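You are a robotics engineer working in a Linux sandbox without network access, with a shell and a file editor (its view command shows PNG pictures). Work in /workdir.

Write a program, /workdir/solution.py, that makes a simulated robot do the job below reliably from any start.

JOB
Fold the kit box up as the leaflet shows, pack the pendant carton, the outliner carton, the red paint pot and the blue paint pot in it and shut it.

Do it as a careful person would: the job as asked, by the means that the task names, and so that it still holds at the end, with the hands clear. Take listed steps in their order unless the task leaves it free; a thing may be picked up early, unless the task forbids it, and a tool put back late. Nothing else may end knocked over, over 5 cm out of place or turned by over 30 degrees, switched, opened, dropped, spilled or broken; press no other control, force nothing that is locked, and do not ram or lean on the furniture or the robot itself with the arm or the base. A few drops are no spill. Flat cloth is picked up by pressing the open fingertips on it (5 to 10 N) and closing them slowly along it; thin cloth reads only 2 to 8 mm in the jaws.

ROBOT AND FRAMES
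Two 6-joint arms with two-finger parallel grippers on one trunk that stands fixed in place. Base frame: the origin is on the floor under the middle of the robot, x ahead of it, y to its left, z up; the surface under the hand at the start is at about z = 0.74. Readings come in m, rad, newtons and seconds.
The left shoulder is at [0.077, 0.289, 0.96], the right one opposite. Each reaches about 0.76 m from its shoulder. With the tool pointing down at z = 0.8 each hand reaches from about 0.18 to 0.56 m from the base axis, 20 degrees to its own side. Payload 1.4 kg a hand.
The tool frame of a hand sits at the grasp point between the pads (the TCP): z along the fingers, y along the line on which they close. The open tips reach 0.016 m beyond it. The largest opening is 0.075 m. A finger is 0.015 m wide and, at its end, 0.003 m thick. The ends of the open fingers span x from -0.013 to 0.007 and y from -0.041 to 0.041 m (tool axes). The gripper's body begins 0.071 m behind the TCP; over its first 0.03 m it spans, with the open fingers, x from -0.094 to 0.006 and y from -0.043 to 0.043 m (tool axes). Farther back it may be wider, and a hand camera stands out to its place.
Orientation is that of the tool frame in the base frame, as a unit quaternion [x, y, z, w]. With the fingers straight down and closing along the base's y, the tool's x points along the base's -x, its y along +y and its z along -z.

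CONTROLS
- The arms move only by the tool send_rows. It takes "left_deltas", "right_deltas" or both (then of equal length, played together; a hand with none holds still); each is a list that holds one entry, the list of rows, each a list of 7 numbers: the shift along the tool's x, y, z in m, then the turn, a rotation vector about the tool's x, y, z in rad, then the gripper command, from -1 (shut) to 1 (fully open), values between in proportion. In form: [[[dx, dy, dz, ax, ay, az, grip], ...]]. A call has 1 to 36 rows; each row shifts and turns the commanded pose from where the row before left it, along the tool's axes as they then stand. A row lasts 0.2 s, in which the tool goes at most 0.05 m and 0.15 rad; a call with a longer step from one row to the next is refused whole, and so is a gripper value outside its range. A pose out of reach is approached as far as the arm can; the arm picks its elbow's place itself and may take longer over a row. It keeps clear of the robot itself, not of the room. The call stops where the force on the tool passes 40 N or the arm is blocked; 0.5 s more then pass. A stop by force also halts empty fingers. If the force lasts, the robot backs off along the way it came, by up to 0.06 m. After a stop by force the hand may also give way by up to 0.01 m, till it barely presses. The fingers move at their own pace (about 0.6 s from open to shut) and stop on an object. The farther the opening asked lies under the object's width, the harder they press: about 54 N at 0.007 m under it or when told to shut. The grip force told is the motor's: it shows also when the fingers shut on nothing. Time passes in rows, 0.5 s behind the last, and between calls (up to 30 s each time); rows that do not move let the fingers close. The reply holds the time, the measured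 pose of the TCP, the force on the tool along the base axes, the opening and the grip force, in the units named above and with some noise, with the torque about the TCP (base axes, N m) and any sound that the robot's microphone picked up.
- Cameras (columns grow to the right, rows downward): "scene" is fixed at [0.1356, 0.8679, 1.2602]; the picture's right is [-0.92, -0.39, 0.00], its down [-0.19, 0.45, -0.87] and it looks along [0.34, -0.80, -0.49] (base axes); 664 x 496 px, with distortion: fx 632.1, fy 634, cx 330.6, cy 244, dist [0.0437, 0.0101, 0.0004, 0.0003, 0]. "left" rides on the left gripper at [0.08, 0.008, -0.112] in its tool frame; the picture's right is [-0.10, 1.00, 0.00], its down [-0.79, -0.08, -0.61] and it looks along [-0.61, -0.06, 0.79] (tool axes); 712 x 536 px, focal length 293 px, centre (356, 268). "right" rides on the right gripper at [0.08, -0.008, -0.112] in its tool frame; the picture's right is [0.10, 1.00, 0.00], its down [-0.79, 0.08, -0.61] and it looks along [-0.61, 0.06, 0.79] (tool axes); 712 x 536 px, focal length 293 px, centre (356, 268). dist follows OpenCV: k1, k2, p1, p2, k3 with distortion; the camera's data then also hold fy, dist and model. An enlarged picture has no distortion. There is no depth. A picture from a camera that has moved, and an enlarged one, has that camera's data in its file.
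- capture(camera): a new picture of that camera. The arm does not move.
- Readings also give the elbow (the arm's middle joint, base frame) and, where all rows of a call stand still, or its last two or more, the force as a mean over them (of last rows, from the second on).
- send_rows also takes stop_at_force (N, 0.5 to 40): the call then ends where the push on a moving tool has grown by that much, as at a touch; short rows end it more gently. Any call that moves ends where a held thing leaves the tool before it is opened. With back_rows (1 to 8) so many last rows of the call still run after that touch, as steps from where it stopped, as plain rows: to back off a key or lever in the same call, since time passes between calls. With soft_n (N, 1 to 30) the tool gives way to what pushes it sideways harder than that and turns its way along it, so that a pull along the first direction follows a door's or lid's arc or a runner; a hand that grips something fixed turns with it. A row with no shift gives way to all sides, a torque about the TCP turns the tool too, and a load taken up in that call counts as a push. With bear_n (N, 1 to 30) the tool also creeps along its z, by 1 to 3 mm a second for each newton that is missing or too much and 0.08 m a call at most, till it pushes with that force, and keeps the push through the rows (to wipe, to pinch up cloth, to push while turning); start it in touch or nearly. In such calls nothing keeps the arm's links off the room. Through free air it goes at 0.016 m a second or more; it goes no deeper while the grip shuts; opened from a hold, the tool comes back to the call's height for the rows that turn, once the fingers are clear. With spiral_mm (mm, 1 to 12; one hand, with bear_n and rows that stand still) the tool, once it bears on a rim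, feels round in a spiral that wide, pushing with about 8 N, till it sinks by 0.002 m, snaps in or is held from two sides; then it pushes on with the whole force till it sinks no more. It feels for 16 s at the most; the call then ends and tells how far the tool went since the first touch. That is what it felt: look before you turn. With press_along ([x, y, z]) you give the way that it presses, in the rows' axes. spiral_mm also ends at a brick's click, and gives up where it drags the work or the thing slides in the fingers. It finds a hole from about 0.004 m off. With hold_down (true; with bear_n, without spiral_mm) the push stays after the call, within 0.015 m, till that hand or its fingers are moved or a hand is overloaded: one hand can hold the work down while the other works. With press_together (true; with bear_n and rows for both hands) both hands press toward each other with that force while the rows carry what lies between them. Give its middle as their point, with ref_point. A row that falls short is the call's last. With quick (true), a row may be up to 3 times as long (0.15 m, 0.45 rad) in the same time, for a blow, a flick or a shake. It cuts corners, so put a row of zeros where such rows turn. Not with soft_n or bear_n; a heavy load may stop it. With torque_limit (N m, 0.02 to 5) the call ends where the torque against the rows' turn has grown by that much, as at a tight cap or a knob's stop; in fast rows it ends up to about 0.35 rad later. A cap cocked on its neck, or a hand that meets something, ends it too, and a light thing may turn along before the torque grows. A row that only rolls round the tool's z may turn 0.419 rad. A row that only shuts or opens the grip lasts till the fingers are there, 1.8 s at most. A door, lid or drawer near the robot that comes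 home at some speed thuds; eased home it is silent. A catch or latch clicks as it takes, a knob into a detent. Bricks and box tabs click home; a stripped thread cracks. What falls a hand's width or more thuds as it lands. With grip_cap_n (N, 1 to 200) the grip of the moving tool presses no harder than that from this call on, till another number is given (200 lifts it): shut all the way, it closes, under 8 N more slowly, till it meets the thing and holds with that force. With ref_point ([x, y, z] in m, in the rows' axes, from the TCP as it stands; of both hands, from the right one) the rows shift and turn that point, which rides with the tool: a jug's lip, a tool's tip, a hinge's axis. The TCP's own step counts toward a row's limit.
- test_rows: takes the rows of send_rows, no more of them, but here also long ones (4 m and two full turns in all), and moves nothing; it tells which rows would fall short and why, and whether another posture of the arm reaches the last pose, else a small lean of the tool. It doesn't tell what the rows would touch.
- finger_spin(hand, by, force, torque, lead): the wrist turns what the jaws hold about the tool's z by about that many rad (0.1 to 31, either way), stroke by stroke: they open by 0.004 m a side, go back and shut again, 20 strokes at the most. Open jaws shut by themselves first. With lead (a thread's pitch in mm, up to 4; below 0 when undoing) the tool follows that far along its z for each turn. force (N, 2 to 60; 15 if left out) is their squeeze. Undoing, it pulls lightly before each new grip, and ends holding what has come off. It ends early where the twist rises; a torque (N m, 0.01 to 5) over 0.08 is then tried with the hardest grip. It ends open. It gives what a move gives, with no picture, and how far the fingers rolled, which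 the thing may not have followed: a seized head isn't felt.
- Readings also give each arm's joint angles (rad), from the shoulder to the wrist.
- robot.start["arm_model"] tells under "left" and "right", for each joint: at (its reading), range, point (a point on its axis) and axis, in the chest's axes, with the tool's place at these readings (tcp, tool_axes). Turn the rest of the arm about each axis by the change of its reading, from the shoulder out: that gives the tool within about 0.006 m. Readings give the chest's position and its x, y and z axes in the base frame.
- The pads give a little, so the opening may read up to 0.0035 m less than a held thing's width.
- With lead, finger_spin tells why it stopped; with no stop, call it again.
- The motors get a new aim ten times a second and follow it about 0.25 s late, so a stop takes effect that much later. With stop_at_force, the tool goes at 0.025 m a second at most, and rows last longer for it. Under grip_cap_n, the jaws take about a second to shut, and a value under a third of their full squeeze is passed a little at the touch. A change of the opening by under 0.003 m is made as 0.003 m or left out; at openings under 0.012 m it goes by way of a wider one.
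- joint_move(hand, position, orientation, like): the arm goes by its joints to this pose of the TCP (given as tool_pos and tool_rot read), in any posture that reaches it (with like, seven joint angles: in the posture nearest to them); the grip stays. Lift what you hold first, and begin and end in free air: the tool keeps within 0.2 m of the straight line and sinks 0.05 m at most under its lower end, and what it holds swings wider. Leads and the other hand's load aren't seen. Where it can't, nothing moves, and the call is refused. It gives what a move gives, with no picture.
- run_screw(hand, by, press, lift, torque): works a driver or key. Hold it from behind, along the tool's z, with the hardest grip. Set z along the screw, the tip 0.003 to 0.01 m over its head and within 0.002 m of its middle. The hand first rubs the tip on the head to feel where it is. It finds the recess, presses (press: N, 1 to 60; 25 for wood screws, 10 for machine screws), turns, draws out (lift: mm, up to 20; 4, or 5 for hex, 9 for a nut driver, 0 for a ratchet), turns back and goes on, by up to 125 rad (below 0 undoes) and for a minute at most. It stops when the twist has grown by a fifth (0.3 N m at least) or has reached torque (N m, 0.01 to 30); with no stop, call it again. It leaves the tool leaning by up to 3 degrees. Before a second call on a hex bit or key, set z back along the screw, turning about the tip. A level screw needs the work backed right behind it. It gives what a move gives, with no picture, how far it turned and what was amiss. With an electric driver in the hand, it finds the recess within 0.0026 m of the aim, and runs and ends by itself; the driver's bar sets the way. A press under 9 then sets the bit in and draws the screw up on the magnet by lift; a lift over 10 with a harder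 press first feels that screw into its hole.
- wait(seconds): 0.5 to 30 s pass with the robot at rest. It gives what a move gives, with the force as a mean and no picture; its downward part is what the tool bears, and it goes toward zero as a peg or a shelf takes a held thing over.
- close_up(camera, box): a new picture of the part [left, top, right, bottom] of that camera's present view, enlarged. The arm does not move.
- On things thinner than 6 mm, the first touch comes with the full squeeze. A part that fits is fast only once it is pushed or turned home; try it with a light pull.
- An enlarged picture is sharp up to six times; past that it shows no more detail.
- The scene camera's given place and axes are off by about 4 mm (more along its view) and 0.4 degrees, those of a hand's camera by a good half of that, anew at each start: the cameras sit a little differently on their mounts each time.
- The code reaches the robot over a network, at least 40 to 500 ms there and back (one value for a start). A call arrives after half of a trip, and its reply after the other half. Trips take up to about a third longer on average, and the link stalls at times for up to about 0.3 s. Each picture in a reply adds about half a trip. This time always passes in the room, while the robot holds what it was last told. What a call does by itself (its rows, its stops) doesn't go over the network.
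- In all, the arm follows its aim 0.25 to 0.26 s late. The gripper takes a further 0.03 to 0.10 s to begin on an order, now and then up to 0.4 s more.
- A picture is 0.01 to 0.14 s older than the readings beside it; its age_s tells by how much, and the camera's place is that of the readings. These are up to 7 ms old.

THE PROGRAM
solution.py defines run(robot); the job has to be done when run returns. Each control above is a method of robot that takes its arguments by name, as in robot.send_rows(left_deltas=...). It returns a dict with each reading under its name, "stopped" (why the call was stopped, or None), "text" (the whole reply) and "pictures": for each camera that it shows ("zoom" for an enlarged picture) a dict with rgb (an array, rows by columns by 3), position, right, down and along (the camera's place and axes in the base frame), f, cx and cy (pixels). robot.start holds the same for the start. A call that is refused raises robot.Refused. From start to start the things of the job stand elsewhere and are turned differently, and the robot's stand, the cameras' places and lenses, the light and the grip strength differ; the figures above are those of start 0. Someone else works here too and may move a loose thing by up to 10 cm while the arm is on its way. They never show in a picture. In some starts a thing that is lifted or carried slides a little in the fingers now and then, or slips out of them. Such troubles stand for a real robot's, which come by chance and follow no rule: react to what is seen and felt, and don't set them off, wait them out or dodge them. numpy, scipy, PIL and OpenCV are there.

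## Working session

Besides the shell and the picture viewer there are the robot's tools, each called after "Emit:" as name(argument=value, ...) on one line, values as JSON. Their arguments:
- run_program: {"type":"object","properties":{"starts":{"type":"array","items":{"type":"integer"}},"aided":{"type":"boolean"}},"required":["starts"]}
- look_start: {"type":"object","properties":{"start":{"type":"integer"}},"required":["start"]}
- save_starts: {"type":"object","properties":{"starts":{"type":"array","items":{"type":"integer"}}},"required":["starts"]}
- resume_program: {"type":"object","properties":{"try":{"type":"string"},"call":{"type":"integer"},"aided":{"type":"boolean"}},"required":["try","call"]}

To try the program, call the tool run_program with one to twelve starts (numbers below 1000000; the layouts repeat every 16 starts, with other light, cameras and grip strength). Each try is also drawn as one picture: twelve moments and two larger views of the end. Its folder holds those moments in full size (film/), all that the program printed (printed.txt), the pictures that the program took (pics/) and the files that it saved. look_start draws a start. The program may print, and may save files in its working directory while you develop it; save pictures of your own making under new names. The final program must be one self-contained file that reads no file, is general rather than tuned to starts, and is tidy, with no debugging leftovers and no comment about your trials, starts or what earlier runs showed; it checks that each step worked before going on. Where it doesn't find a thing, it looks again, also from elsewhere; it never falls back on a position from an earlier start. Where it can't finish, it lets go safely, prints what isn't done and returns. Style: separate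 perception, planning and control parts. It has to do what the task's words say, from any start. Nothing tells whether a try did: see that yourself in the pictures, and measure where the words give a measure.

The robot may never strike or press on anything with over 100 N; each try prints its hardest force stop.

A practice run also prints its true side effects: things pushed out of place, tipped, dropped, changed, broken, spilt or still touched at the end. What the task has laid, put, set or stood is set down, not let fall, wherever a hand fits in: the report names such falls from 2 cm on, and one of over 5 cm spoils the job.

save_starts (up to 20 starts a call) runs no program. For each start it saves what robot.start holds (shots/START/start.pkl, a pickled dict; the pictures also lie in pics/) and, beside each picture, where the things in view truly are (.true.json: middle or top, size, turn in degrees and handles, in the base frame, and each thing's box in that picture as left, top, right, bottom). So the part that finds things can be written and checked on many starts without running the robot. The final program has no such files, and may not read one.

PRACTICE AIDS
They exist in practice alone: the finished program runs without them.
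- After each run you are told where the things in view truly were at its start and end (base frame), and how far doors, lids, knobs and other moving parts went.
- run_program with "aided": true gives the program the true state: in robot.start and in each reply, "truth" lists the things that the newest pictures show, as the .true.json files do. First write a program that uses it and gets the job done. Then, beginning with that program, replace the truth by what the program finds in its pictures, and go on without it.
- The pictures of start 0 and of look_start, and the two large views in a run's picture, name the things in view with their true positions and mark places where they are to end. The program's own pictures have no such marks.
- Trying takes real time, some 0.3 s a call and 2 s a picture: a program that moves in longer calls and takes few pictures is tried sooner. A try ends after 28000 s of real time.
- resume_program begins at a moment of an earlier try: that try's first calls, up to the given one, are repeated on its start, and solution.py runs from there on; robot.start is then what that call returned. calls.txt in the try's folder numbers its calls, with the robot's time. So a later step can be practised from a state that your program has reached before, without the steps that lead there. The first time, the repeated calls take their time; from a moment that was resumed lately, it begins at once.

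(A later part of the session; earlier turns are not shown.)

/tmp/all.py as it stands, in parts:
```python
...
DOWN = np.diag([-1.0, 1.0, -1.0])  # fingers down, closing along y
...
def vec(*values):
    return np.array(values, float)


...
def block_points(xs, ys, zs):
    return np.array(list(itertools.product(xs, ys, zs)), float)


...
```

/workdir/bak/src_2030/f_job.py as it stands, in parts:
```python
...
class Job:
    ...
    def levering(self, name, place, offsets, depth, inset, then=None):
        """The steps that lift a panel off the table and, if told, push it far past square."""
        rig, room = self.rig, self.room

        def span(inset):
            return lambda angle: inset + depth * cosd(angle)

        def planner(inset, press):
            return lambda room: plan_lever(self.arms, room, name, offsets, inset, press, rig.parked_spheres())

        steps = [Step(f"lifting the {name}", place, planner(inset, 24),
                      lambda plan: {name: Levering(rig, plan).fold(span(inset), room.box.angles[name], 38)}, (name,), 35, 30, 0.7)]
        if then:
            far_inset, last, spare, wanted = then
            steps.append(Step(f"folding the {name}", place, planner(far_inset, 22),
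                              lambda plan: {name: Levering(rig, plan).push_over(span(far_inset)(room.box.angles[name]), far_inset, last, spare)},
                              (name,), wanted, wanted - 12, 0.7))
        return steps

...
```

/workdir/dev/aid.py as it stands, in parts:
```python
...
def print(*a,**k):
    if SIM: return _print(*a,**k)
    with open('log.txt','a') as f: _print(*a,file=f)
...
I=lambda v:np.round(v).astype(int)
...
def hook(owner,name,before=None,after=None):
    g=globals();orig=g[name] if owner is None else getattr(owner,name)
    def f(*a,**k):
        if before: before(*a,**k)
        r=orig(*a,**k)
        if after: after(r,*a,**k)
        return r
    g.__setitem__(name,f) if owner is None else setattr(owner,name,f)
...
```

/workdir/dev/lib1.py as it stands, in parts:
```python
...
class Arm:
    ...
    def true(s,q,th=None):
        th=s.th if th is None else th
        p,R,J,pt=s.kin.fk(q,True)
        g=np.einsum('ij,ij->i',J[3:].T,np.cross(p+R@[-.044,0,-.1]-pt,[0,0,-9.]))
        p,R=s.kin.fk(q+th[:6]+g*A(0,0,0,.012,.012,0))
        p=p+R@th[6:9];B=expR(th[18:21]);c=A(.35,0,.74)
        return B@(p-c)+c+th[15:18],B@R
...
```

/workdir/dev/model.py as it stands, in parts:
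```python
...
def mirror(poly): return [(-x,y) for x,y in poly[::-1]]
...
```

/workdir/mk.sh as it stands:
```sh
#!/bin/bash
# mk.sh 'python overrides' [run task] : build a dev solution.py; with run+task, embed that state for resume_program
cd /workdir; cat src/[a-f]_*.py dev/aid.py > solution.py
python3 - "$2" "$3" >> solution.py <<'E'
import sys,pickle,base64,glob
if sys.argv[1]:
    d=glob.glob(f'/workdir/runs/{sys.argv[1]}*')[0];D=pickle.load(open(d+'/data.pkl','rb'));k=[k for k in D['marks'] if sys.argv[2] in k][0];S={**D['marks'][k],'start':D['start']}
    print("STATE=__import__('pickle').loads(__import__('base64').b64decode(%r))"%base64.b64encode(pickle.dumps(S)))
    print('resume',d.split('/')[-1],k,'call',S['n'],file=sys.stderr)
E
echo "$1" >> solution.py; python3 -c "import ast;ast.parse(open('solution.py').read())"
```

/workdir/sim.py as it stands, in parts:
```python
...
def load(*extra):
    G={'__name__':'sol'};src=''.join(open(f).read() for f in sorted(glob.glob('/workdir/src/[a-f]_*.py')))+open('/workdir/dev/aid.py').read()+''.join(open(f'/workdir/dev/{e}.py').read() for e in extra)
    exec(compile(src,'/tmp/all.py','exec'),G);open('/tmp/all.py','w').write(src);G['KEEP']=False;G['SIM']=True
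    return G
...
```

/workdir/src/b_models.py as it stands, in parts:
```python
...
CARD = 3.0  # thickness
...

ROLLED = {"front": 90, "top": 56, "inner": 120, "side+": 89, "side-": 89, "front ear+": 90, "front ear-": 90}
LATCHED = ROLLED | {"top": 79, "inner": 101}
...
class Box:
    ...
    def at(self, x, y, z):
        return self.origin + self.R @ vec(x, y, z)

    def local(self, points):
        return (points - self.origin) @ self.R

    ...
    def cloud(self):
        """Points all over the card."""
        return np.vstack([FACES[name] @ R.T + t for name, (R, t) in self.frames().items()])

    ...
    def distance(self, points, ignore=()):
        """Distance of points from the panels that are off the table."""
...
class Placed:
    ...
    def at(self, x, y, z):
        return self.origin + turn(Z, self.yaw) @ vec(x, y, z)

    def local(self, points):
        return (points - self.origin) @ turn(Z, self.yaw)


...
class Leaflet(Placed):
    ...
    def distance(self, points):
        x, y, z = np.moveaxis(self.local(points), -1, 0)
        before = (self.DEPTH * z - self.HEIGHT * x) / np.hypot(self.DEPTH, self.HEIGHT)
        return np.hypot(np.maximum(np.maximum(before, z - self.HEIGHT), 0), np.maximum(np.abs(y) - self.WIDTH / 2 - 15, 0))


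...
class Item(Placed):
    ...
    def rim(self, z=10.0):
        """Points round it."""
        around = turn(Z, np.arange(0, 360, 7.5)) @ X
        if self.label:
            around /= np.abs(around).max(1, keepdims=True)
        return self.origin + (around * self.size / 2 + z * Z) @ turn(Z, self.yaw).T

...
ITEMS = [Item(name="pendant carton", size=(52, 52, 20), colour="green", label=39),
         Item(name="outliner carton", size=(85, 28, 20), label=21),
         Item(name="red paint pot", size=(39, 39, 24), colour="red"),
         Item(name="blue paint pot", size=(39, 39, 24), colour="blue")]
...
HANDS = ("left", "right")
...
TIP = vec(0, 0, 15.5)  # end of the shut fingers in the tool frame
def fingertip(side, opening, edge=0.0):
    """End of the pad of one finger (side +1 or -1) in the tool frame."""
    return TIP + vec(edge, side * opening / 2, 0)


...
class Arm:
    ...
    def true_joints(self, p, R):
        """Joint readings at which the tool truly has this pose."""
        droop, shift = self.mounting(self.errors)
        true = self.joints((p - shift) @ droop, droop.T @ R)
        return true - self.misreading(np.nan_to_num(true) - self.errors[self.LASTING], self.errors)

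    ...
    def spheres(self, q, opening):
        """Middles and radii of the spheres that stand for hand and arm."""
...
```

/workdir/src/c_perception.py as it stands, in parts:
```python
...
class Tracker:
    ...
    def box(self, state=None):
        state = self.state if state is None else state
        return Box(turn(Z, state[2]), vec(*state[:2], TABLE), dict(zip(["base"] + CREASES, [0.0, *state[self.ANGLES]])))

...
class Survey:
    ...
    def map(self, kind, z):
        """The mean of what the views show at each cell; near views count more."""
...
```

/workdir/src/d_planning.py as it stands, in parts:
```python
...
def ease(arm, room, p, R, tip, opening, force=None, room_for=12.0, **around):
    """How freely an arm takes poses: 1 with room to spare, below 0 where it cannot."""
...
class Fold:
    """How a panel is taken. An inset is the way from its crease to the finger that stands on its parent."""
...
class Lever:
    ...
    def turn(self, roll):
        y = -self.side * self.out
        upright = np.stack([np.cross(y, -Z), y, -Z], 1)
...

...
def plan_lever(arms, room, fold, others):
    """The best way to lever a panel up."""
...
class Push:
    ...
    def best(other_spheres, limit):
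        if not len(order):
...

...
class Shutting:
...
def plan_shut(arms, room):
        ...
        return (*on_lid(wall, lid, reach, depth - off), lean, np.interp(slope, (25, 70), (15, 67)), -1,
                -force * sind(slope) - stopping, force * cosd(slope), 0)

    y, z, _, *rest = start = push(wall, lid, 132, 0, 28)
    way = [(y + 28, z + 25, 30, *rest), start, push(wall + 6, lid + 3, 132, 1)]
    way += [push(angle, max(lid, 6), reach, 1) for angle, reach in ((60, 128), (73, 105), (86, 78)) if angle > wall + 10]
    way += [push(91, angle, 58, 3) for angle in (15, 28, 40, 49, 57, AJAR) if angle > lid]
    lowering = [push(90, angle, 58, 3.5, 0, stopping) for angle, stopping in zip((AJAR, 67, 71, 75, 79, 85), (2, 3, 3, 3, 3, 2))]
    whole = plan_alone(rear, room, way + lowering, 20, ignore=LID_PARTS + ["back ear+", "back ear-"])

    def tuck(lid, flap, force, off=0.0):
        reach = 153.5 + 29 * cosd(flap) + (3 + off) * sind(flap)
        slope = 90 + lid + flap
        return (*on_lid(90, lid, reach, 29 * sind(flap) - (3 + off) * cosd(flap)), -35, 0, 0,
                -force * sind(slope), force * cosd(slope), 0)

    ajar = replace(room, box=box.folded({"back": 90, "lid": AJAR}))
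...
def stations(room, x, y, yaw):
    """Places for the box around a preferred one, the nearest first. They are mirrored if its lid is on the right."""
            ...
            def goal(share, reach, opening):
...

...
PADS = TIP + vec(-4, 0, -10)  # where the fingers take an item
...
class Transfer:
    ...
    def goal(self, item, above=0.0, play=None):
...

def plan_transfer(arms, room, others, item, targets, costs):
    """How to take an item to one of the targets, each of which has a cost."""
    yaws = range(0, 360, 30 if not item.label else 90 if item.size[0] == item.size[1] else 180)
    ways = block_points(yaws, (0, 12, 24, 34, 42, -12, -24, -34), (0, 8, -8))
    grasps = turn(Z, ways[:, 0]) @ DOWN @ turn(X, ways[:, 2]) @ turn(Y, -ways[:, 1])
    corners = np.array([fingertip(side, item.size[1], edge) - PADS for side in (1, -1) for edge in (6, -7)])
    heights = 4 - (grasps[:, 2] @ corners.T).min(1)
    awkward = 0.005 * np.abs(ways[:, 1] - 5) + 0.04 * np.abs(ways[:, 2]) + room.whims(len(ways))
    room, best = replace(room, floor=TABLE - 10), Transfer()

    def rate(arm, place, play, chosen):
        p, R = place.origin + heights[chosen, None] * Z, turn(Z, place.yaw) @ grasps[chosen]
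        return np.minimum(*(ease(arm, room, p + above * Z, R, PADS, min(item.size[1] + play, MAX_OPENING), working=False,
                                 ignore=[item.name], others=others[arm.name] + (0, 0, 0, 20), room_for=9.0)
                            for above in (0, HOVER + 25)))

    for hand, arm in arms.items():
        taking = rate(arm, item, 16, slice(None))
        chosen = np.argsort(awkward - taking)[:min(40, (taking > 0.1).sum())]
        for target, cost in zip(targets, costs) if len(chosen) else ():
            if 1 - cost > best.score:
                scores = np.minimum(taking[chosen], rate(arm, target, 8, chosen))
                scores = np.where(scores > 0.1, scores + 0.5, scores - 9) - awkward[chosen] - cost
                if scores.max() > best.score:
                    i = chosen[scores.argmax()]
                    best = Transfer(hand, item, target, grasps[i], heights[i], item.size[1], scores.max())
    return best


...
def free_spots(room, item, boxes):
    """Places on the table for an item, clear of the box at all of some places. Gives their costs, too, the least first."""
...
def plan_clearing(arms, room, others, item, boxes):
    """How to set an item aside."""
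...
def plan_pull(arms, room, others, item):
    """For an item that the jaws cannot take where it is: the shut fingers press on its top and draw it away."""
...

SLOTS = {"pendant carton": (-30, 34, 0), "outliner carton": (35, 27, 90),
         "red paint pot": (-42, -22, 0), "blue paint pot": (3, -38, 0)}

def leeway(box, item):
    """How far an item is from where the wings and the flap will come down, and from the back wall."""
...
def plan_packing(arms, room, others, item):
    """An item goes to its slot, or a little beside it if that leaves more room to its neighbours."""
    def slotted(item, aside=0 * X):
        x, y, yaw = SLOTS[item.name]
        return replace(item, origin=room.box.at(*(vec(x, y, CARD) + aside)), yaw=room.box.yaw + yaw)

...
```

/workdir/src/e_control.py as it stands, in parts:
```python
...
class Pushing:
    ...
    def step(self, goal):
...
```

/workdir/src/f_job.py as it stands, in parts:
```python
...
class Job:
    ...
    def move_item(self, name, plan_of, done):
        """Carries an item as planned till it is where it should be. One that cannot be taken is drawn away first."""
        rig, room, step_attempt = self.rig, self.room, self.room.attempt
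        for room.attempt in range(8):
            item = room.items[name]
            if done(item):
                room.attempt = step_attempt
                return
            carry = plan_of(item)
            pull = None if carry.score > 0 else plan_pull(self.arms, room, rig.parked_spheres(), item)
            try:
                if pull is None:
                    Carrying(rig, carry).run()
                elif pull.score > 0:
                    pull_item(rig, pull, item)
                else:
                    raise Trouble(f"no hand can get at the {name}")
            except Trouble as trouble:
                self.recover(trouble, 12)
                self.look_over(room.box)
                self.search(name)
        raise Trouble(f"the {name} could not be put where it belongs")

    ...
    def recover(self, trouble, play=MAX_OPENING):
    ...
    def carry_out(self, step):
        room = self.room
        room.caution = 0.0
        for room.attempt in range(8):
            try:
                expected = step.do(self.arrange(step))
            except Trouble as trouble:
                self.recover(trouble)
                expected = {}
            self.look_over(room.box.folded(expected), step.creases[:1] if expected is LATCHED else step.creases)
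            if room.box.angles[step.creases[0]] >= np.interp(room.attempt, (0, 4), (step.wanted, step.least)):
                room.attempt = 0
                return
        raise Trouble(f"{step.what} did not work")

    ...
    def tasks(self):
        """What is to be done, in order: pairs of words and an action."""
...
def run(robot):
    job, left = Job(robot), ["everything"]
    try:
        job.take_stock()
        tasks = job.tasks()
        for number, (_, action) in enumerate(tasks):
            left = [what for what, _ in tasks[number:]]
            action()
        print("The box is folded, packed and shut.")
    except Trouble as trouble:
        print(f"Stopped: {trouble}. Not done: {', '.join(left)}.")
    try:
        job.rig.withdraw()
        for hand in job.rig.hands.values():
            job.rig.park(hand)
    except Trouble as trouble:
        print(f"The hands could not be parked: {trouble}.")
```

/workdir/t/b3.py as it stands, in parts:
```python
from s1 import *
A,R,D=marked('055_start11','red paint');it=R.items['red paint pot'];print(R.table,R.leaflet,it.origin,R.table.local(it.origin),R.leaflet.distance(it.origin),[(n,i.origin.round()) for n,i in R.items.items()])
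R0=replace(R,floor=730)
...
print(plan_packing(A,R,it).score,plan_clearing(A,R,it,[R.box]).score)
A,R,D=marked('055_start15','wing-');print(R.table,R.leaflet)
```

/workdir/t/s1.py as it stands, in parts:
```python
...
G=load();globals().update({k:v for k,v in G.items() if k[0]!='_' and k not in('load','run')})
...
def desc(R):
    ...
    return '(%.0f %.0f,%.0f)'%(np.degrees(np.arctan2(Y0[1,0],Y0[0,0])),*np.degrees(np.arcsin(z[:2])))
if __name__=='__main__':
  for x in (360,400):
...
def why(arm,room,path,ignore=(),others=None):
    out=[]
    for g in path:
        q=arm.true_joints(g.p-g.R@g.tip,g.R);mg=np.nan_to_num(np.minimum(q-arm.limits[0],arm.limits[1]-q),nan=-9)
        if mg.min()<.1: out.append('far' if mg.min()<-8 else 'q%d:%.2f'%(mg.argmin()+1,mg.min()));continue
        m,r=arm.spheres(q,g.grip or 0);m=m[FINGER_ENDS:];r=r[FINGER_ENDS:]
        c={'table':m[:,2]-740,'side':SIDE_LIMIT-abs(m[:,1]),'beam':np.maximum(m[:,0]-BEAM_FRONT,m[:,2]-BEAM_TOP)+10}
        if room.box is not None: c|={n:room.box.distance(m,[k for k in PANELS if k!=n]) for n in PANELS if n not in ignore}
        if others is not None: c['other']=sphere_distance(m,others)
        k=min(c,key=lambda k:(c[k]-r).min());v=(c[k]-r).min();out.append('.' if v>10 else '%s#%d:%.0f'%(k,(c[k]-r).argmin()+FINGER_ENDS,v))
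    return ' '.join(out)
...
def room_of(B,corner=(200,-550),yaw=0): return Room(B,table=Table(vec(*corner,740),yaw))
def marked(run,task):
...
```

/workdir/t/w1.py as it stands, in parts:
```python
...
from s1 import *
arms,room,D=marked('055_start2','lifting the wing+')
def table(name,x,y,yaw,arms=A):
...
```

```bash
cd /workdir; cat > t/ed.py <<'E'
def sub(f,a,b):
    s=open(f).read();assert s.count(a)==1,(f,a,s.count(a));open(f,'w').write(s.replace(a,b))
def between(f,a,b,new):
    s=open(f).read();i=s.index(a);j=s.index(b,i) if b else len(s);open(f,'w').write(s[:i]+new+s[j:])
B,C,D,E,F=('/workdir/src/'+n for n in('b_models.py','c_perception.py','d_planning.py','e_control.py','f_job.py'))
AID='/workdir/dev/aid.py'
E
python3 - <<'E'
import sys;sys.path.insert(0,'t')
from ed import *
sub(D,"if 1 - cost > best.score:","if 1.4 - cost > best.score:")
sub(F,'''        rig, room, step_attempt = self.rig, self.room, self.room.attempt
        for room.attempt in range(8):
            item = room.items[name]
            if done(item):
                room.attempt = step_attempt
                return
''','''        rig, room = self.rig, self.room
        for _ in range(8):
            item = room.items[name]
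            if done(item):
                return
''')
sub(F,'''                self.recover(trouble, 12)
''','''                room.attempt += 1
                self.recover(trouble, 12)
''')
sub(F,'''        room.caution = 0.0
        for room.attempt in range(8):
            try:
''','''        for attempt in range(8):
            room.attempt = attempt
            try:
''')
sub(F,'''np.interp(room.attempt, (0, 4), (step.wanted, step.least)):
                room.attempt = 0
''','''np.interp(attempt, (0, 4), (step.wanted, step.least)):
''')
sub(F,'''            left = [what for what, _ in tasks[number:]]
''','''            left = [what for what, _ in tasks[number:]]
            job.room.attempt, job.room.caution = 0, 0.0
''')
sub(AID,"            action()\n","            job.room.attempt,job.room.caution=0,0.;action()\n")
open(AID,'a').write("hook(None,'pull_item',lambda rig,p,it:print('  pull',it.name[:4],p.hand,'%.2f'%p.score,I(it.origin[:2]),desc(p.path[0].R),'->',I(p.path[2].p[:2])))\n")
E
cat > t/p9.py <<'E'
from s1 import *
import json,glob
T={'side+':89,'side-':89,'back ear+':90,'back ear-':90,'front ear+':88,'front ear-':88}
L=T|LATCHED|{'wing+':94,'wing-':94,'flap':68}
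N=[i.name for i in ITEMS]
def things(s):
    T={}
    for f in glob.glob(f'/workdir/shots/{s}/pics/*.true.json'):
        d=json.load(open(f))
        for t in (d if isinstance(d,list) else d.get('things',d)): T[t['name']]=t
    return T
def parked(R):
    O={}
    for h,o in(HANDS,HANDS[::-1]):
        a=A[o];O[h]=np.column_stack(a.spheres(a.true_joints(vec(250,330,930)*(1,-a.mirror[1],1)-DOWN@TIP,DOWN),0))
    return O
def f(s):
  pl=(372,15,0) if s!=8 else(372,-15,180);R=room_of(box(*pl,L|{'back':35}));out=[];Th=things(s);O=parked(R);t0=time.time()
  for it in ITEMS:
    t=Th[it.name];it=replace(it,origin=vec(t['centre'][0]*1e3,t['centre'][1]*1e3,740),yaw=t['yaw'])
    if it.distance(R.box.cloud()*(1,1,0)+750*Z).min()<25: it=replace(it,origin=free_spots(R,it,[R.box])[0][0])
    R.items[it.name]=it
  for n in N:
    o=''
    for _ in range(3):
      it=R.items[n];p=plan_packing(A,R,O,it);o+='%s%.2f'%(p.hand[:1],max(p.score,-1))
      if p.score>0: o+=str(np.int32(R.box.local(p.target.origin)[:2].round()));R.items[n]=p.target;break
      p=plan_clearing(A,R,O,it,[R.box]);o+='(c%.2f)'%max(p.score,-1)
      if p.score>0: R.items[n]=p.target;continue
      p=plan_pull(A,R,O,it);o+='(pull %s%.2f)'%(p.hand[:1],p.score)
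      if p.score>0: o+=desc(p.path[0].R)+str(np.int32(p.path[2].p));R.items[n]=replace(it,origin=p.path[2].p-it.size[2]*Z)
    out.append(o)
  return '%2d '%s+'  '.join(out)+' %.0fs'%(time.time()-t0)
if __name__=='__main__':
  with Pool(2) as p: print(*p.map(f,range(16)),sep='\n')
E
cd t; python3 p9.py
```

```text
 0 r1.08[-30  34]  r1.39[35 27]  r0.69[-42 -22]  r0.80[  3 -38] 1s
 1 r1.08[-30  34]  r1.39[35 27]  r0.72[-42 -22]  r0.75[  3 -38] 1s
 2 r1.08[-30  34]  r1.39[35 27]  r0.72[-42 -22]  r0.80[  3 -38] 1s
 3 r1.08[-30  34]  r1.39[35 27]  r0.72[-42 -22]  r0.69[  3 -38] 1s
 4 r1.08[-30  34]  r1.39[35 27]  l0.88[-42 -22]  r0.80[  3 -38] 1s
 5 r1.08[-30  34]  r1.39[35 27]  r0.72[-42 -22]  r0.80[  3 -38] 1s
 6 r1.08[-30  34]  r1.39[35 27]  r0.72[-42 -22]  r0.80[  3 -38] 1s
 7 r1.08[-30  34]  r1.39[35 27]  l0.88[-42 -22]  r0.80[  3 -38] 1s
 8 r1.07[-30  34]  r1.10[35 27]  r0.85[-42 -22]  r0.70[  3 -38] 1s
 9 r1.08[-30  34]  r1.39[35 27]  r0.72[-42 -22]  r0.80[  3 -38] 1s
10 r1.08[-30  34]  r1.39[35 27]  l0.88[-42 -22]  l0.69[  3 -38] 1s
11 r1.08[-30  34]  r1.39[35 27]  r0.52[-42 -22]  r0.80[  3 -38] 1s
12 r1.08[-30  34]  r1.39[35 27]  l0.86[-42 -22]  r0.80[  3 -38] 1s
13 r1.08[-30  34]  r1.39[35 27]  r0.72[-42 -22]  r0.80[  3 -38] 1s
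14 r1.08[-30  34]  r1.39[35 27]  l0.86[-42 -22]  r0.80[  3 -38] 1s
15 r1.08[-30  34]  r1.39[35 27]  r0.69[-42 -22]  r0.80[  3 -38] 1s
```

```bash
cd /workdir/t; cat > p10.py <<'E'
from p9 import *
def g(c):
  s,slots,pl=c;G['SLOTS'].update(dict(zip(N,slots)))
  R=room_of(box(*pl,L|{'back':35}));Th=things(s);O=parked(R);out=[]
  for it in ITEMS:
    t=Th[it.name];it=replace(it,origin=vec(t['centre'][0]*1e3,t['centre'][1]*1e3,740),yaw=t['yaw'])
    if it.distance(R.box.cloud()*(1,1,0)+750*Z).min()<25: it=replace(it,origin=free_spots(R,it,[R.box])[0][0])
    R.items[it.name]=it
  for n in N:
    it=R.items[n];p=plan_packing(A,R,O,it)
    if p.score<0: out.append('none');continue
    gl=p.goal(p.target);a=A[p.hand];w=why(a,R,[replace(gl,grip=p.width+8),replace(p.goal(p.target,75),grip=p.width+8)])
    out.append('%s%.2f%s %s'%(p.hand[0],p.score,desc(gl.R),w));R.items[n]=p.target
  return '%2d '%s+' | '.join(out)
if __name__=='__main__':
  for pl in((372,15,0),(400,15,0)):
    with Pool(2) as p: print(*p.map(g,[(s,tuple(SLOTS.values()),pl) for s in(0,1,4,11)]),sep='\n')
E
sed -i "s/'side':SIDE_LIMIT-abs(m\[:,1\]),'beam':np.maximum(m\[:,0\]-BEAM_FRONT,m\[:,2\]-BEAM_TOP)+10/'body':room.body_distance(m)+5/" s1.py; python3 p10.py
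```

```text
 0 r1.08(88 7,-24) . . | r1.39(90 -0,-12) back ear+#27:8 . | r0.69(118 22,-25) side-#16:6 . | r0.80(30 -0,-0) inner#19:3 .
 1 r1.08(88 7,-24) . . | r1.39(90 -0,-12) back ear+#27:8 . | r0.72(150 21,-12) side-#16:3 . | r0.75(30 -4,7) inner#19:7 .
 4 r1.08(88 7,-24) . . | r1.39(90 -0,-12) back ear+#27:8 . | l0.88(0 -12,-0) . . | r0.80(30 -0,-0) inner#19:3 .
11 r1.08(88 7,-24) . . | r1.39(90 -0,-12) back ear+#27:8 . | r0.52(117 25,-32) inner#28:5 . | r0.80(30 -0,-0) inner#19:3 .
 0 r1.08(88 7,-24) . . | r1.42(90 -0,-12) back ear+#27:9 . | r0.70(118 22,-25) side-#16:6 . | r0.79(30 -0,-0) inner#19:3 .
 1 r1.08(88 7,-24) . . | r1.42(90 -0,-12) back ear+#27:9 . | r0.73(150 21,-12) side-#16:3 . | r0.76(30 -4,7) inner#19:7 .
 4 r1.08(88 7,-24) . . | r1.42(90 -0,-12) back ear+#27:9 . | l0.88(0 -12,-0) . . | r0.79(30 -0,-0) inner#19:3 .
11 r1.08(88 7,-24) . . | r1.42(90 -0,-12) back ear+#27:9 . | r0.53(117 25,-32) inner#28:5 . | r0.79(30 -0,-0) inner#19:3 .
```

```bash
cd /workdir/t; cat > p11.py <<'E'
from p9 import *
R0=room_of(box(372,15,0,L|{'back':35}));B=R0.box
def clear(R,it):
    yaws=range(0,360,15 if not it.label else 90 if it.size[0]==it.size[1] else 180)
    ways=block_points(yaws,(0,12,24,-12),(0,8,-8));g=turn(Z,ways[:,0]+it.yaw)@DOWN@turn(X,ways[:,2])@turn(Y,-ways[:,1])
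    c=np.array([fingertip(s,it.size[1],e)-PADS for s in(1,-1) for e in(6,-7)]);h=4-(g[:,2]@c.T).min(1);o=[]
    for arm in A.values():
        e=np.minimum(*(ease(arm,replace(R,floor=720),it.origin+(h[:,None]+ab)*Z,g,PADS,it.size[1]+8,working=False,room_for=10.) for ab in(0,75)))*10
        e=e-.03*abs(ways[:,1]-5)-.25*abs(ways[:,2]);o.append(e.max())
    return o
def val(S,show=False):
    R=replace(R0,items={});cs=[];gs=[]
    for it,(x,y,yaw) in zip(ITEMS,S):
        it=replace(it,origin=B.at(x,y,3),yaw=yaw);gs+=[o.distance(it.rim()).min() for o in R.items.values()]+[leeway(B,it)+4]
        if min(gs)<3: return -20+min(gs)
        cs.append(clear(R,it));R.items[it.name]=it
    cs=np.array(cs);b=cs.max(1)
    if show: print(np.round(S).astype(int).tolist(),'gap',np.round(sorted(gs)[:4],1),'clear l',cs[:,0].round(1),'r',cs[:,1].round(1))
    return min(min(gs)*.8,b.min())+.05*b.mean()+.04*np.clip(cs.min(1),0,5).mean()+.02*np.minimum(gs,12).mean()
def opt(S):
    rng=np.random.default_rng(0);S=np.array(S,float);v=val(S);t=time.time()
    while time.time()-t<100:
        T=S+rng.normal(0,1,(4,3))*rng.choice([1,2,4])*(rng.random((4,1))<.5)*[[1,1,1.5],[1,1,1.5],[1,1,0],[1,1,0]];w=val(T)
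        if w>v: S,v=T,w
    val(S,True)
I0=[[(-30,34,0),(35,27,90),(-42,-22,0),(3,-38,0)],[(-26,36,0),(32,31,90),(-26,-38,0),(25,-41,0)],[(-26,36,0),(32,31,90),(25,-41,0),(-26,-38,0)],[(26,36,0),(-32,31,90),(26,-38,0),(-25,-41,0)],
[(26,36,0),(-32,31,90),(-25,-41,0),(26,-38,0)],[(-27,-22,0),(0,48,0),(30,8,0),(28,-42,0)]]
for S in I0: val(np.array(S,float),True)
with Pool(2) as p: p.map(opt,I0,1)
E
python3 p11.py
```

```text
[[-30, 34, 0], [35, 27, 90], [-42, -22, 0], [3, -38, 0]] gap [ 8.8  9.3  9.5 10.5] clear l [7.8 8.6 3.6 4. ] r [7.4 8.1 2.8 3.3]
[[-26, 36, 0], [32, 31, 90], [-26, -38, 0], [25, -41, 0]] gap [ 9.5  9.5 10.  12.1] clear l [7.8 9.8 9.8 5.2] r [7.4 9.4 9.8 5.1]
[[-26, 36, 0], [32, 31, 90], [25, -41, 0], [-26, -38, 0]] gap [ 9.5  9.5 10.  12.1] clear l [7.8 9.8 8.  2.5] r [7.4 9.4 9.8 4.3]
[[26, 36, 0], [-32, 31, 90], [26, -38, 0], [-25, -41, 0]] gap [ 9.5  9.5 10.  12.1] clear l [7.8 8.1 8.9 1.6] r [7.4 7.  9.8 2.1]
[[26, 36, 0], [-32, 31, 90], [-25, -41, 0], [26, -38, 0]] gap [ 9.5  9.5 10.  12.1] clear l [7.8 8.1 7.6 5. ] r [7.4 7.  9.8 5.3]
[[-27, -22, 0], [0, 48, 0], [30, 8, 0], [28, -42, 0]] gap [ 6.5  8.5  9.5 11.1] clear l [7.8 5.6 5.2 2.6] r [8.1 3.5 5.6 2.6]
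```

```bash
cd /workdir/t; sed -i "s/cs\[:,1\].round(1))/cs[:,1].round(1),flush=True)/; s/p.map(opt,I0,1)/p.map(opt,[I0[1],I0[4]],1)/; s/^for S in I0.*//" p11.py; python3 p11.py
```

```text
[[-24, 33, -5], [33, 31, 90], [-28, -28, 0], [28, -41, 0]] gap [ 9.6  9.6  9.7 15.2] clear l [9.8 9.7 9.4 8. ] r [7.4 8.4 9.8 9.8]
[[28, 36, 0], [-33, 31, 90], [-35, -41, 0], [28, -36, 0]] gap [ 9.6  9.7  9.7 14.8] clear l [7.8 9.8 5.  7.9] r [6.6 9.4 7.8 9.8]
```

```bash
cd /workdir; python3 - <<'E'
import sys;sys.path.insert(0,'t')
from ed import *
sub(D,'''SLOTS = {"pendant carton": (-30, 34, 0), "outliner carton": (35, 27, 90),
         "red paint pot": (-42, -22, 0), "blue paint pot": (3, -38, 0)}''','''SLOTS = {"pendant carton": (-25, 34, 0), "outliner carton": (33, 30, 90),
         "red paint pot": (-28, -28, 0), "blue paint pot": (27, -41, 0)}''')
sub(D,'''        return replace(item, origin=room.box.at(*(vec(x, y, CARD) + aside)), yaw=room.box.yaw + yaw)''','''        return replace(item, origin=room.box.at(*(vec(-x if room.box.lid_right else x, y, CARD) + aside)), yaw=room.box.yaw + yaw)''')
E
cd t; python3 p9.py; cat > p12.py <<'E'
from p9 import *
arms,R,D=marked('055_start11','packing the red');O=parked(R);it=R.items['red paint pot'];print(it.origin,plan_packing(arms,R,O,it).score,plan_clearing(arms,R,O,it,[R.box]).score)
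for x in(0,20,40,60):
    it2=replace(it,origin=it.origin+x*X);t=time.time();p=plan_pull(arms,R,O,it2);print(p.hand,p.score,p.path and (desc(p.path[0].R),p.path[2].p),time.time()-t)
for run,task in(('055_start15','lifting the wing-'),('055_start2','lifting the wing+')):
    arms,R,D=marked(run,task);name=task.split()[-1];fold=Fold(name,45,(230,215,245),20,34,156,7);print(run,R.table)
    for st in itertools.islice(stations(R,*(NEAR_WING_PLACE if name=='wing-' else FAR_WING_PLACE)),6):
        l=plan_lever(arms,replace(R,box=st,items={}),fold,O);print(st.origin,st.yaw,l.hand,l.side,l.lean,l.most,l.score)
E
python3 p12.py
```

```text
 0 r1.32[-25  34]  r1.41[33 30]  l1.35[-28 -28]  r1.47[ 27 -41] 1s
 1 r1.32[-25  34]  r1.41[33 30]  r1.48[-28 -28]  r1.29[ 27 -41] 1s
 2 r1.32[-25  34]  r1.41[33 30]  r1.43[-28 -28]  r1.47[ 27 -41] 1s
 3 r1.32[-25  34]  r1.41[33 30]  r1.48[-28 -28]  r0.84[ 27 -41] 1s
 4 r1.32[-25  34]  r1.41[33 30]  l1.41[-28 -28]  r1.47[ 27 -41] 1s
 5 r1.32[-25  34]  r1.41[33 30]  r1.48[-28 -28]  r1.47[ 27 -41] 1s
 6 r1.32[-25  34]  r1.41[33 30]  r1.43[-28 -28]  r1.47[ 27 -41] 1s
 7 r1.32[-25  34]  r1.41[33 30]  l1.41[-28 -28]  r1.47[ 27 -41] 1s
 8 r1.44[25 34]  r0.95[-33  30]  r1.41[ 28 -28]  r1.36[-27 -41] 1s
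 9 r1.32[-25  34]  r1.41[33 30]  r1.48[-28 -28]  r1.47[ 27 -41] 1s
10 r1.32[-25  34]  r1.41[33 30]  l1.41[-28 -28]  l1.36[ 27 -41] 1s
11 r1.32[-25  34]  r1.41[33 30]  r0.88[-28 -28]  r1.47[ 27 -41] 0s
12 r1.32[-25  34]  r1.41[33 30]  l1.41[-28 -28]  r1.47[ 27 -41] 1s
13 r1.32[-25  34]  r1.41[33 30]  r1.41[-28 -28]  r1.47[ 27 -41] 1s
14 r1.32[-25  34]  r1.41[33 30]  l1.41[-28 -28]  r1.47[ 27 -41] 1s
15 r1.32[-25  34]  r1.41[33 30]  r1.35[-28 -28]  r1.41[ 27 -41] 0s
[659. -42. 740.] -inf -inf
right 1.29 ('(-90 -35,0)', array([ 590., -100.,  764.])) 0.06399798393249512
right 1.2 ('(120 -50,0)', array([ 610., -100.,  764.])) 0.05826234817504883
right 1.2 ('(-90 -50,0)', array([ 630., -100.,  764.])) 0.05042910575866699
right 1.1280000000000001 ('(-60 -62,0)', array([ 650., -100.,  764.])) 0.04098010063171387
055_start15 Table(origin=array([ 290., -530.,  740.]), yaw=np.int64(0))
[388.  25. 740.] -9.0 left 1 8 30 1.0
[388.  25. 740.] -21.0 left -1 -8 25 0.7000000000000001
[388.  25. 740.] 3.0000000000000004  0 0 0.0 -inf
[388.   0. 740.] -9.0 left 1 8 30 1.0
[388.  50. 740.] -9.0 left 1 8 30 1.0
[373.  25. 740.] -9.0  0 0 0.0 -inf
055_start2 Table(origin=array([ 190., -575.,  740.]), yaw=np.int64(0))
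[395.   0. 740.] 22.0 left -1 0 36 1.0705821824916046
[395.   0. 740.] 9.999999999999998 left -1 0 25 0.29499018149874434
[395.   0. 740.] 34.00000000000001 left -1 12 30 0.22519977848384187
[395. -25. 740.] 22.0 left -1 0 36 1.1466666666666667
[395.  25. 740.] 22.0 left -1 0 30 0.9466666666666667
[380.   0. 740.] 22.0 left -1 0 36 1.1466666666666667
```

```bash
cd /workdir; ./mk.sh ''; python3 -m pyflakes solution.py 2>/dev/null | head; df -h /workdir | tail -1; du -sh runs
```

```text
/dev/vda        252G  7.5G   74G  10% /
6.0G	runs
```

Emit:
run_program(starts=[2,5,7,8,10,11,12,13,14,15,17,19], aided=true)

```text
start 2: the program ran to its end; ended at 2138 s after 884 calls; force stops 0; side effects: none; picture: runs/057_start2/film.png
truly, at the start (base frame, m): kit box middle [0.353, 0.021, 0.741], turned 6.0 degrees; pendant carton middle [0.511, -0.253, 0.75], turned -118.0 degrees; kit box inside top [0.353, 0.023, 0.743], turned 6.0 degrees; outliner carton middle [0.425, -0.324, 0.75], turned 69.0 degrees; red paint pot middle [0.3, -0.248, 0.752], turned 129.0 degrees; blue paint pot middle [0.24, -0.404, 0.752], turned -111.0 degrees; kit box left side middle [0.25, 0.01, 0.741], turned to -0.0 degrees (shut 90.0, open 0.0); kit box left front ear middle [0.263, -0.097, 0.741], turned to -0.0 degrees (shut 90.0, open 0.0); kit box front wall middle [0.365, -0.086, 0.741], turned to -0.0 degrees (shut 90.0, open 0.0); kit box left back ear middle [0.239, 0.117, 0.741], turned to 0.0 degrees (shut 90.0, open 0.0); kit box back wall middle [0.341, 0.129, 0.741], turned to -0.0 degrees (shut 90.0, open 0.0); kit box wall top middle [0.368, -0.116, 0.741], turned to -0.0 degrees (shut 90.0, open 0.0); kit box inner wall middle [0.372,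 -0.145, 0.741], turned to -0.0 degrees (shut 90.0, open 0.0); kit box right side middle [0.455, 0.033, 0.741], turned to -0.0 degrees (shut 90.0, open 0.0); kit box right front ear middle [0.467, -0.074, 0.741], turned to -0.0 degrees (shut 90.0, open 0.0); kit box right back ear middle [0.443, 0.14, 0.741], turned to 0.0 degrees (shut 90.0, open 0.0)
truly, at the end (base frame, m): kit box middle [0.364, 0.015, 0.741], turned -1.0 degrees; kit box left back ear middle [0.318, 0.094, 0.768], turned to 89.5 degrees (shut 90.0, open 0.0); kit box back wall middle [0.365, 0.098, 0.768], turned to 87.8 degrees (shut 90.0, open 0.0); kit box wall top middle [0.363, -0.063, 0.795], turned to 85.4 degrees (shut 90.0, open 0.0); kit box front wall middle [0.363, -0.067, 0.768], turned to 89.5 degrees (shut 90.0, open 0.0); kit box inner wall middle [0.363, -0.059, 0.769], turned to 93.8 degrees (shut 90.0, open 0.0); kit box lid flap middle [0.363, -0.055, 0.766], turned to 85.1 degrees (shut 90.0, open 0.0); kit box lid middle [0.364, 0.022, 0.791], turned to 94.7 degrees (shut 90.0, open 0.0); kit box left lid wing middle [0.294, 0.021, 0.771], turned to 95.1 degrees (shut 90.0, open 0.0); kit box left side middle [0.287, 0.016, 0.768], turned to 89.7 degrees (shut 90.0, open 0.0); kit box right side middle [0.441, 0.014, 0.768], turned to 89.7 degrees (shut 90.0, open 0.0); leaflet middle [0.657, 0.148, 0.873], turned -83.0 degrees
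truly, parts that move: kit box left side turns from 90 (shut) to 0 (open) degrees: -0 at the start, -0 to 140.7 on the way, 89.7 at the end; kit box left front ear turns from 90 (shut) to 0 (open) degrees: -0 at the start, -12.5 to 158.8 on the way, 89.6 at the end; kit box front wall turns from 90 (shut) to 0 (open) degrees: -0 at the start, -0.3 to 91.6 on the way, 89.5 at the end; kit box left back ear turns from 90 (shut) to 0 (open) degrees: 0 at the start, -12.5 to 148.8 on the way, 89.5 at the end; kit box back wall turns from 90 (shut) to 0 (open) degrees: -0 at the start, -1.5 to 90.5 on the way, 87.8 at the end; kit box wall top turns from 90 (shut) to 0 (open) degrees: -0 at the start, -0.1 to 87.9 on the way, 85.4 at the end; kit box inner wall turns from 90 (shut) to 0 (open) degrees: -0 at the start, -0 to 124.5 on the way, 93.8 at the end; kit box right side turns from 90 (shut) to 0 (open) degrees: -0 at the start, -0 to 139.4 on the way, 89.7 at the end

start 5: the program ran to its end; ended at 2312 s after 979 calls; force stops 0; side effects: none; picture: runs/057_start5/film.png
truly, at the start (base frame, m): kit box middle [0.489, 0.15, 0.741], turned 12.0 degrees; pendant carton middle [0.624, -0.257, 0.75], turned 83.0 degrees; kit box inside top [0.489, 0.151, 0.743], turned 12.0 degrees; outliner carton middle [0.482, -0.213, 0.75], turned 164.0 degrees; red paint pot middle [0.315, -0.049, 0.752], turned -123.0 degrees; blue paint pot middle [0.298, -0.151, 0.752], turned -107.0 degrees; kit box left side middle [0.388, 0.129, 0.741], turned to -0.0 degrees (shut 90.0, open 0.0); kit box left front ear middle [0.41, 0.023, 0.741], turned to -0.0 degrees (shut 90.0, open 0.0); kit box left back ear middle [0.367, 0.234, 0.741], turned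 to 0.0 degrees (shut 90.0, open 0.0); kit box inner wall middle [0.523, -0.015, 0.741], turned to -0.0 degrees (shut 90.0, open 0.0); kit box front wall middle [0.511, 0.043, 0.741], turned to -0.0 degrees (shut 90.0, open 0.0); kit box wall top middle [0.517, 0.014, 0.741], turned to -0.0 degrees (shut 90.0, open 0.0); kit box back wall middle [0.467, 0.256, 0.741], turned to -0.0 degrees (shut 90.0, open 0.0); kit box left lid wing middle [0.356, 0.341, 0.741], turned to 0.0 degrees (shut 90.0, open 0.0); kit box right side middle [0.59, 0.17, 0.741], turned to -0.0 degrees (shut 90.0, open 0.0); kit box lid middle [0.447, 0.356, 0.741], turned to 0.0 degrees (shut 90.0, open 0.0)
truly, at the end (base frame, m): kit box middle [0.369, 0.018, 0.741], turned -1.0 degrees; kit box back wall middle [0.37, 0.1, 0.768], turned to 88.5 degrees (shut 90.0, open 0.0); kit box wall top middle [0.367, -0.061, 0.795], turned to 78.4 degrees (shut 90.0, open 0.0); kit box front wall middle [0.367, -0.064, 0.768], turned to 89.6 degrees (shut 90.0, open 0.0); kit box inner wall middle [0.367, -0.057, 0.77], turned to 100.7 degrees (shut 90.0, open 0.0); kit box lid flap middle [0.367, -0.053, 0.766], turned to 86.0 degrees (shut 90.0, open 0.0); kit box lid middle [0.369, 0.024, 0.791], turned to 93.9 degrees (shut 90.0, open 0.0); kit box left lid wing middle [0.298, 0.023, 0.771], turned to 94.4 degrees (shut 90.0, open 0.0); kit box left side middle [0.292, 0.019, 0.768], turned to 89.6 degrees (shut 90.0, open 0.0); kit box right side middle [0.445, 0.016, 0.768], turned to 89.6 degrees (shut 90.0, open 0.0)
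truly, parts that move: kit box left side turns from 90 (shut) to 0 (open) degrees: -0 at the start, -0 to 135.8 on the way, 89.6 at the end; kit box left front ear turns from 90 (shut) to 0 (open) degrees: -0 at the start, -2.7 to 158.9 on the way, 89.6 at the end; kit box left back ear turns from 90 (shut) to 0 (open) degrees: 0 at the start, -2.7 to 155.6 on the way, 89.5 at the end; kit box inner wall turns from 90 (shut) to 0 (open) degrees: -0 at the start, -0 to 124.5 on the way, 100.7 at the end; kit box front wall turns from 90 (shut) to 0 (open) degrees: -0 at the start, -0.3 to 92.1 on the way, 89.6 at the end; kit box wall top turns from 90 (shut) to 0 (open) degrees: -0 at the start, -0.3 to 80.9 on the way, 78.4 at the end; kit box back wall turns from 90 (shut) to 0 (open) degrees: -0 at the start, -1.7 to 90.5 on the way, 88.5 at the end; kit box left lid wing turns from 90 (shut) to 0 (open) degrees: 0 at the start, 0 to 157.9 on the way, 94.4 at the end

start 7: the program ran to its end; ended at 2895 s after 1197 calls; force stops 0; side effects: none; picture: runs/057_start7/film.png
truly, at the start (base frame, m): kit box middle [0.458, 0.154, 0.741], turned 0.0 degrees; pendant carton middle [0.467, -0.142, 0.75], turned -23.0 degrees; kit box inside top [0.458, 0.156, 0.743], turned 0.0 degrees; outliner carton middle [0.403, -0.282, 0.75], turned -3.0 degrees; red paint pot middle [0.269, 0.054, 0.752], turned 173.0 degrees; blue paint pot middle [0.321, -0.14, 0.752], turned -171.0 degrees; kit box left side middle [0.355, 0.154, 0.741], turned to -0.0 degrees (shut 90.0, open 0.0); kit box left front ear middle [0.355, 0.047, 0.741], turned to -0.0 degrees (shut 90.0, open 0.0); kit box left back ear middle [0.355, 0.262, 0.741], turned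 to 0.0 degrees (shut 90.0, open 0.0); kit box front wall middle [0.458, 0.046, 0.741], turned to -0.0 degrees (shut 90.0, open 0.0); kit box wall top middle [0.458, 0.016, 0.741], turned to -0.0 degrees (shut 90.0, open 0.0); kit box inner wall middle [0.458, -0.013, 0.741], turned to -0.0 degrees (shut 90.0, open 0.0); kit box back wall middle [0.458, 0.262, 0.741], turned to -0.0 degrees (shut 90.0, open 0.0); kit box left lid wing middle [0.366, 0.369, 0.741], turned to 0.0 degrees (shut 90.0, open 0.0); kit box right side middle [0.561, 0.154, 0.741], turned to -0.0 degrees (shut 90.0, open 0.0); kit box right front ear middle [0.561, 0.047, 0.741], turned to -0.0 degrees (shut 90.0, open 0.0)
truly, at the end (base frame, m): kit box middle [0.371, -0.2, 0.741], turned -5.0 degrees; pendant carton middle [0.347, -0.176, 0.753], turned -4.0 degrees; kit box inside top [0.372, -0.198, 0.743], turned -5.0 degrees; outliner carton middle [0.418, -0.192, 0.753], turned 81.0 degrees; red paint pot middle [0.34, -0.222, 0.755], turned -173.0 degrees; blue paint pot middle [0.398, -0.252, 0.755], turned -58.0 degrees; kit box wall top middle [0.364, -0.278, 0.795], turned to 79.3 degrees (shut 90.0, open 0.0); kit box front wall middle [0.364, -0.281, 0.768], turned to 89.6 degrees (shut 90.0, open 0.0); kit box inner wall middle [0.365, -0.274, 0.77], turned to 99.8 degrees (shut 90.0, open 0.0); kit box left side middle [0.295, -0.192, 0.768], turned to 88.6 degrees (shut 90.0, open 0.0); kit box left lid wing middle [0.306, -0.104, 0.854], turned to 83.9 degrees (shut 90.0, open 0.0); kit box lid flap middle [0.38, -0.104, 0.951], turned to -2.0 degrees (shut 90.0, open 0.0); kit box right side middle [0.448, -0.207, 0.768], turned to 88.6 degrees (shut 90.0, open 0.0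); kit box lid middle [0.381, -0.091, 0.853], turned to 55.6 degrees (shut 90.0, open 0.0); kit box left back ear middle [0.331, -0.117, 0.769], turned to 89.4 degrees (shut 90.0, open 0.0); kit box right lid wing middle [0.449, -0.117, 0.854], turned to 97.0 degrees (shut 90.0, open 0.0)
truly, parts that move: kit box left side turns from 90 (shut) to 0 (open) degrees: -0 at the start, -0 to 137.8 on the way, 88.6 at the end; kit box left front ear turns from 90 (shut) to 0 (open) degrees: -0 at the start, -6.6 to 147.5 on the way, 89.9 at the end; kit box left back ear turns from 90 (shut) to 0 (open) degrees: 0 at the start, -6.5 to 149.9 on the way, 89.4 at the end; kit box front wall turns from 90 (shut) to 0 (open) degrees: -0 at the start, -0.2 to 92.3 on the way, 89.6 at the end; kit box wall top turns from 90 (shut) to 0 (open) degrees: -0 at the start, -0.1 to 86.8 on the way, 79.3 at the end; kit box inner wall turns from 90 (shut) to 0 (open) degrees: -0 at the start, -0.1 to 124.9 on the way, 99.8 at the end; kit box back wall turns from 90 (shut) to 0 (open) degrees: -0 at the start, -1.3 to 90.5 on the way, 42.7 at the end; kit box left lid wing turns from 90 (shut) to 0 (open) degrees: 0 at the start, 0 to 153.8 on the way, 83.9 at the end

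start 8: the program ran to its end; ended at 2733 s after 1086 calls; force stops 0; side effects: none; picture: runs/057_start8/film.png
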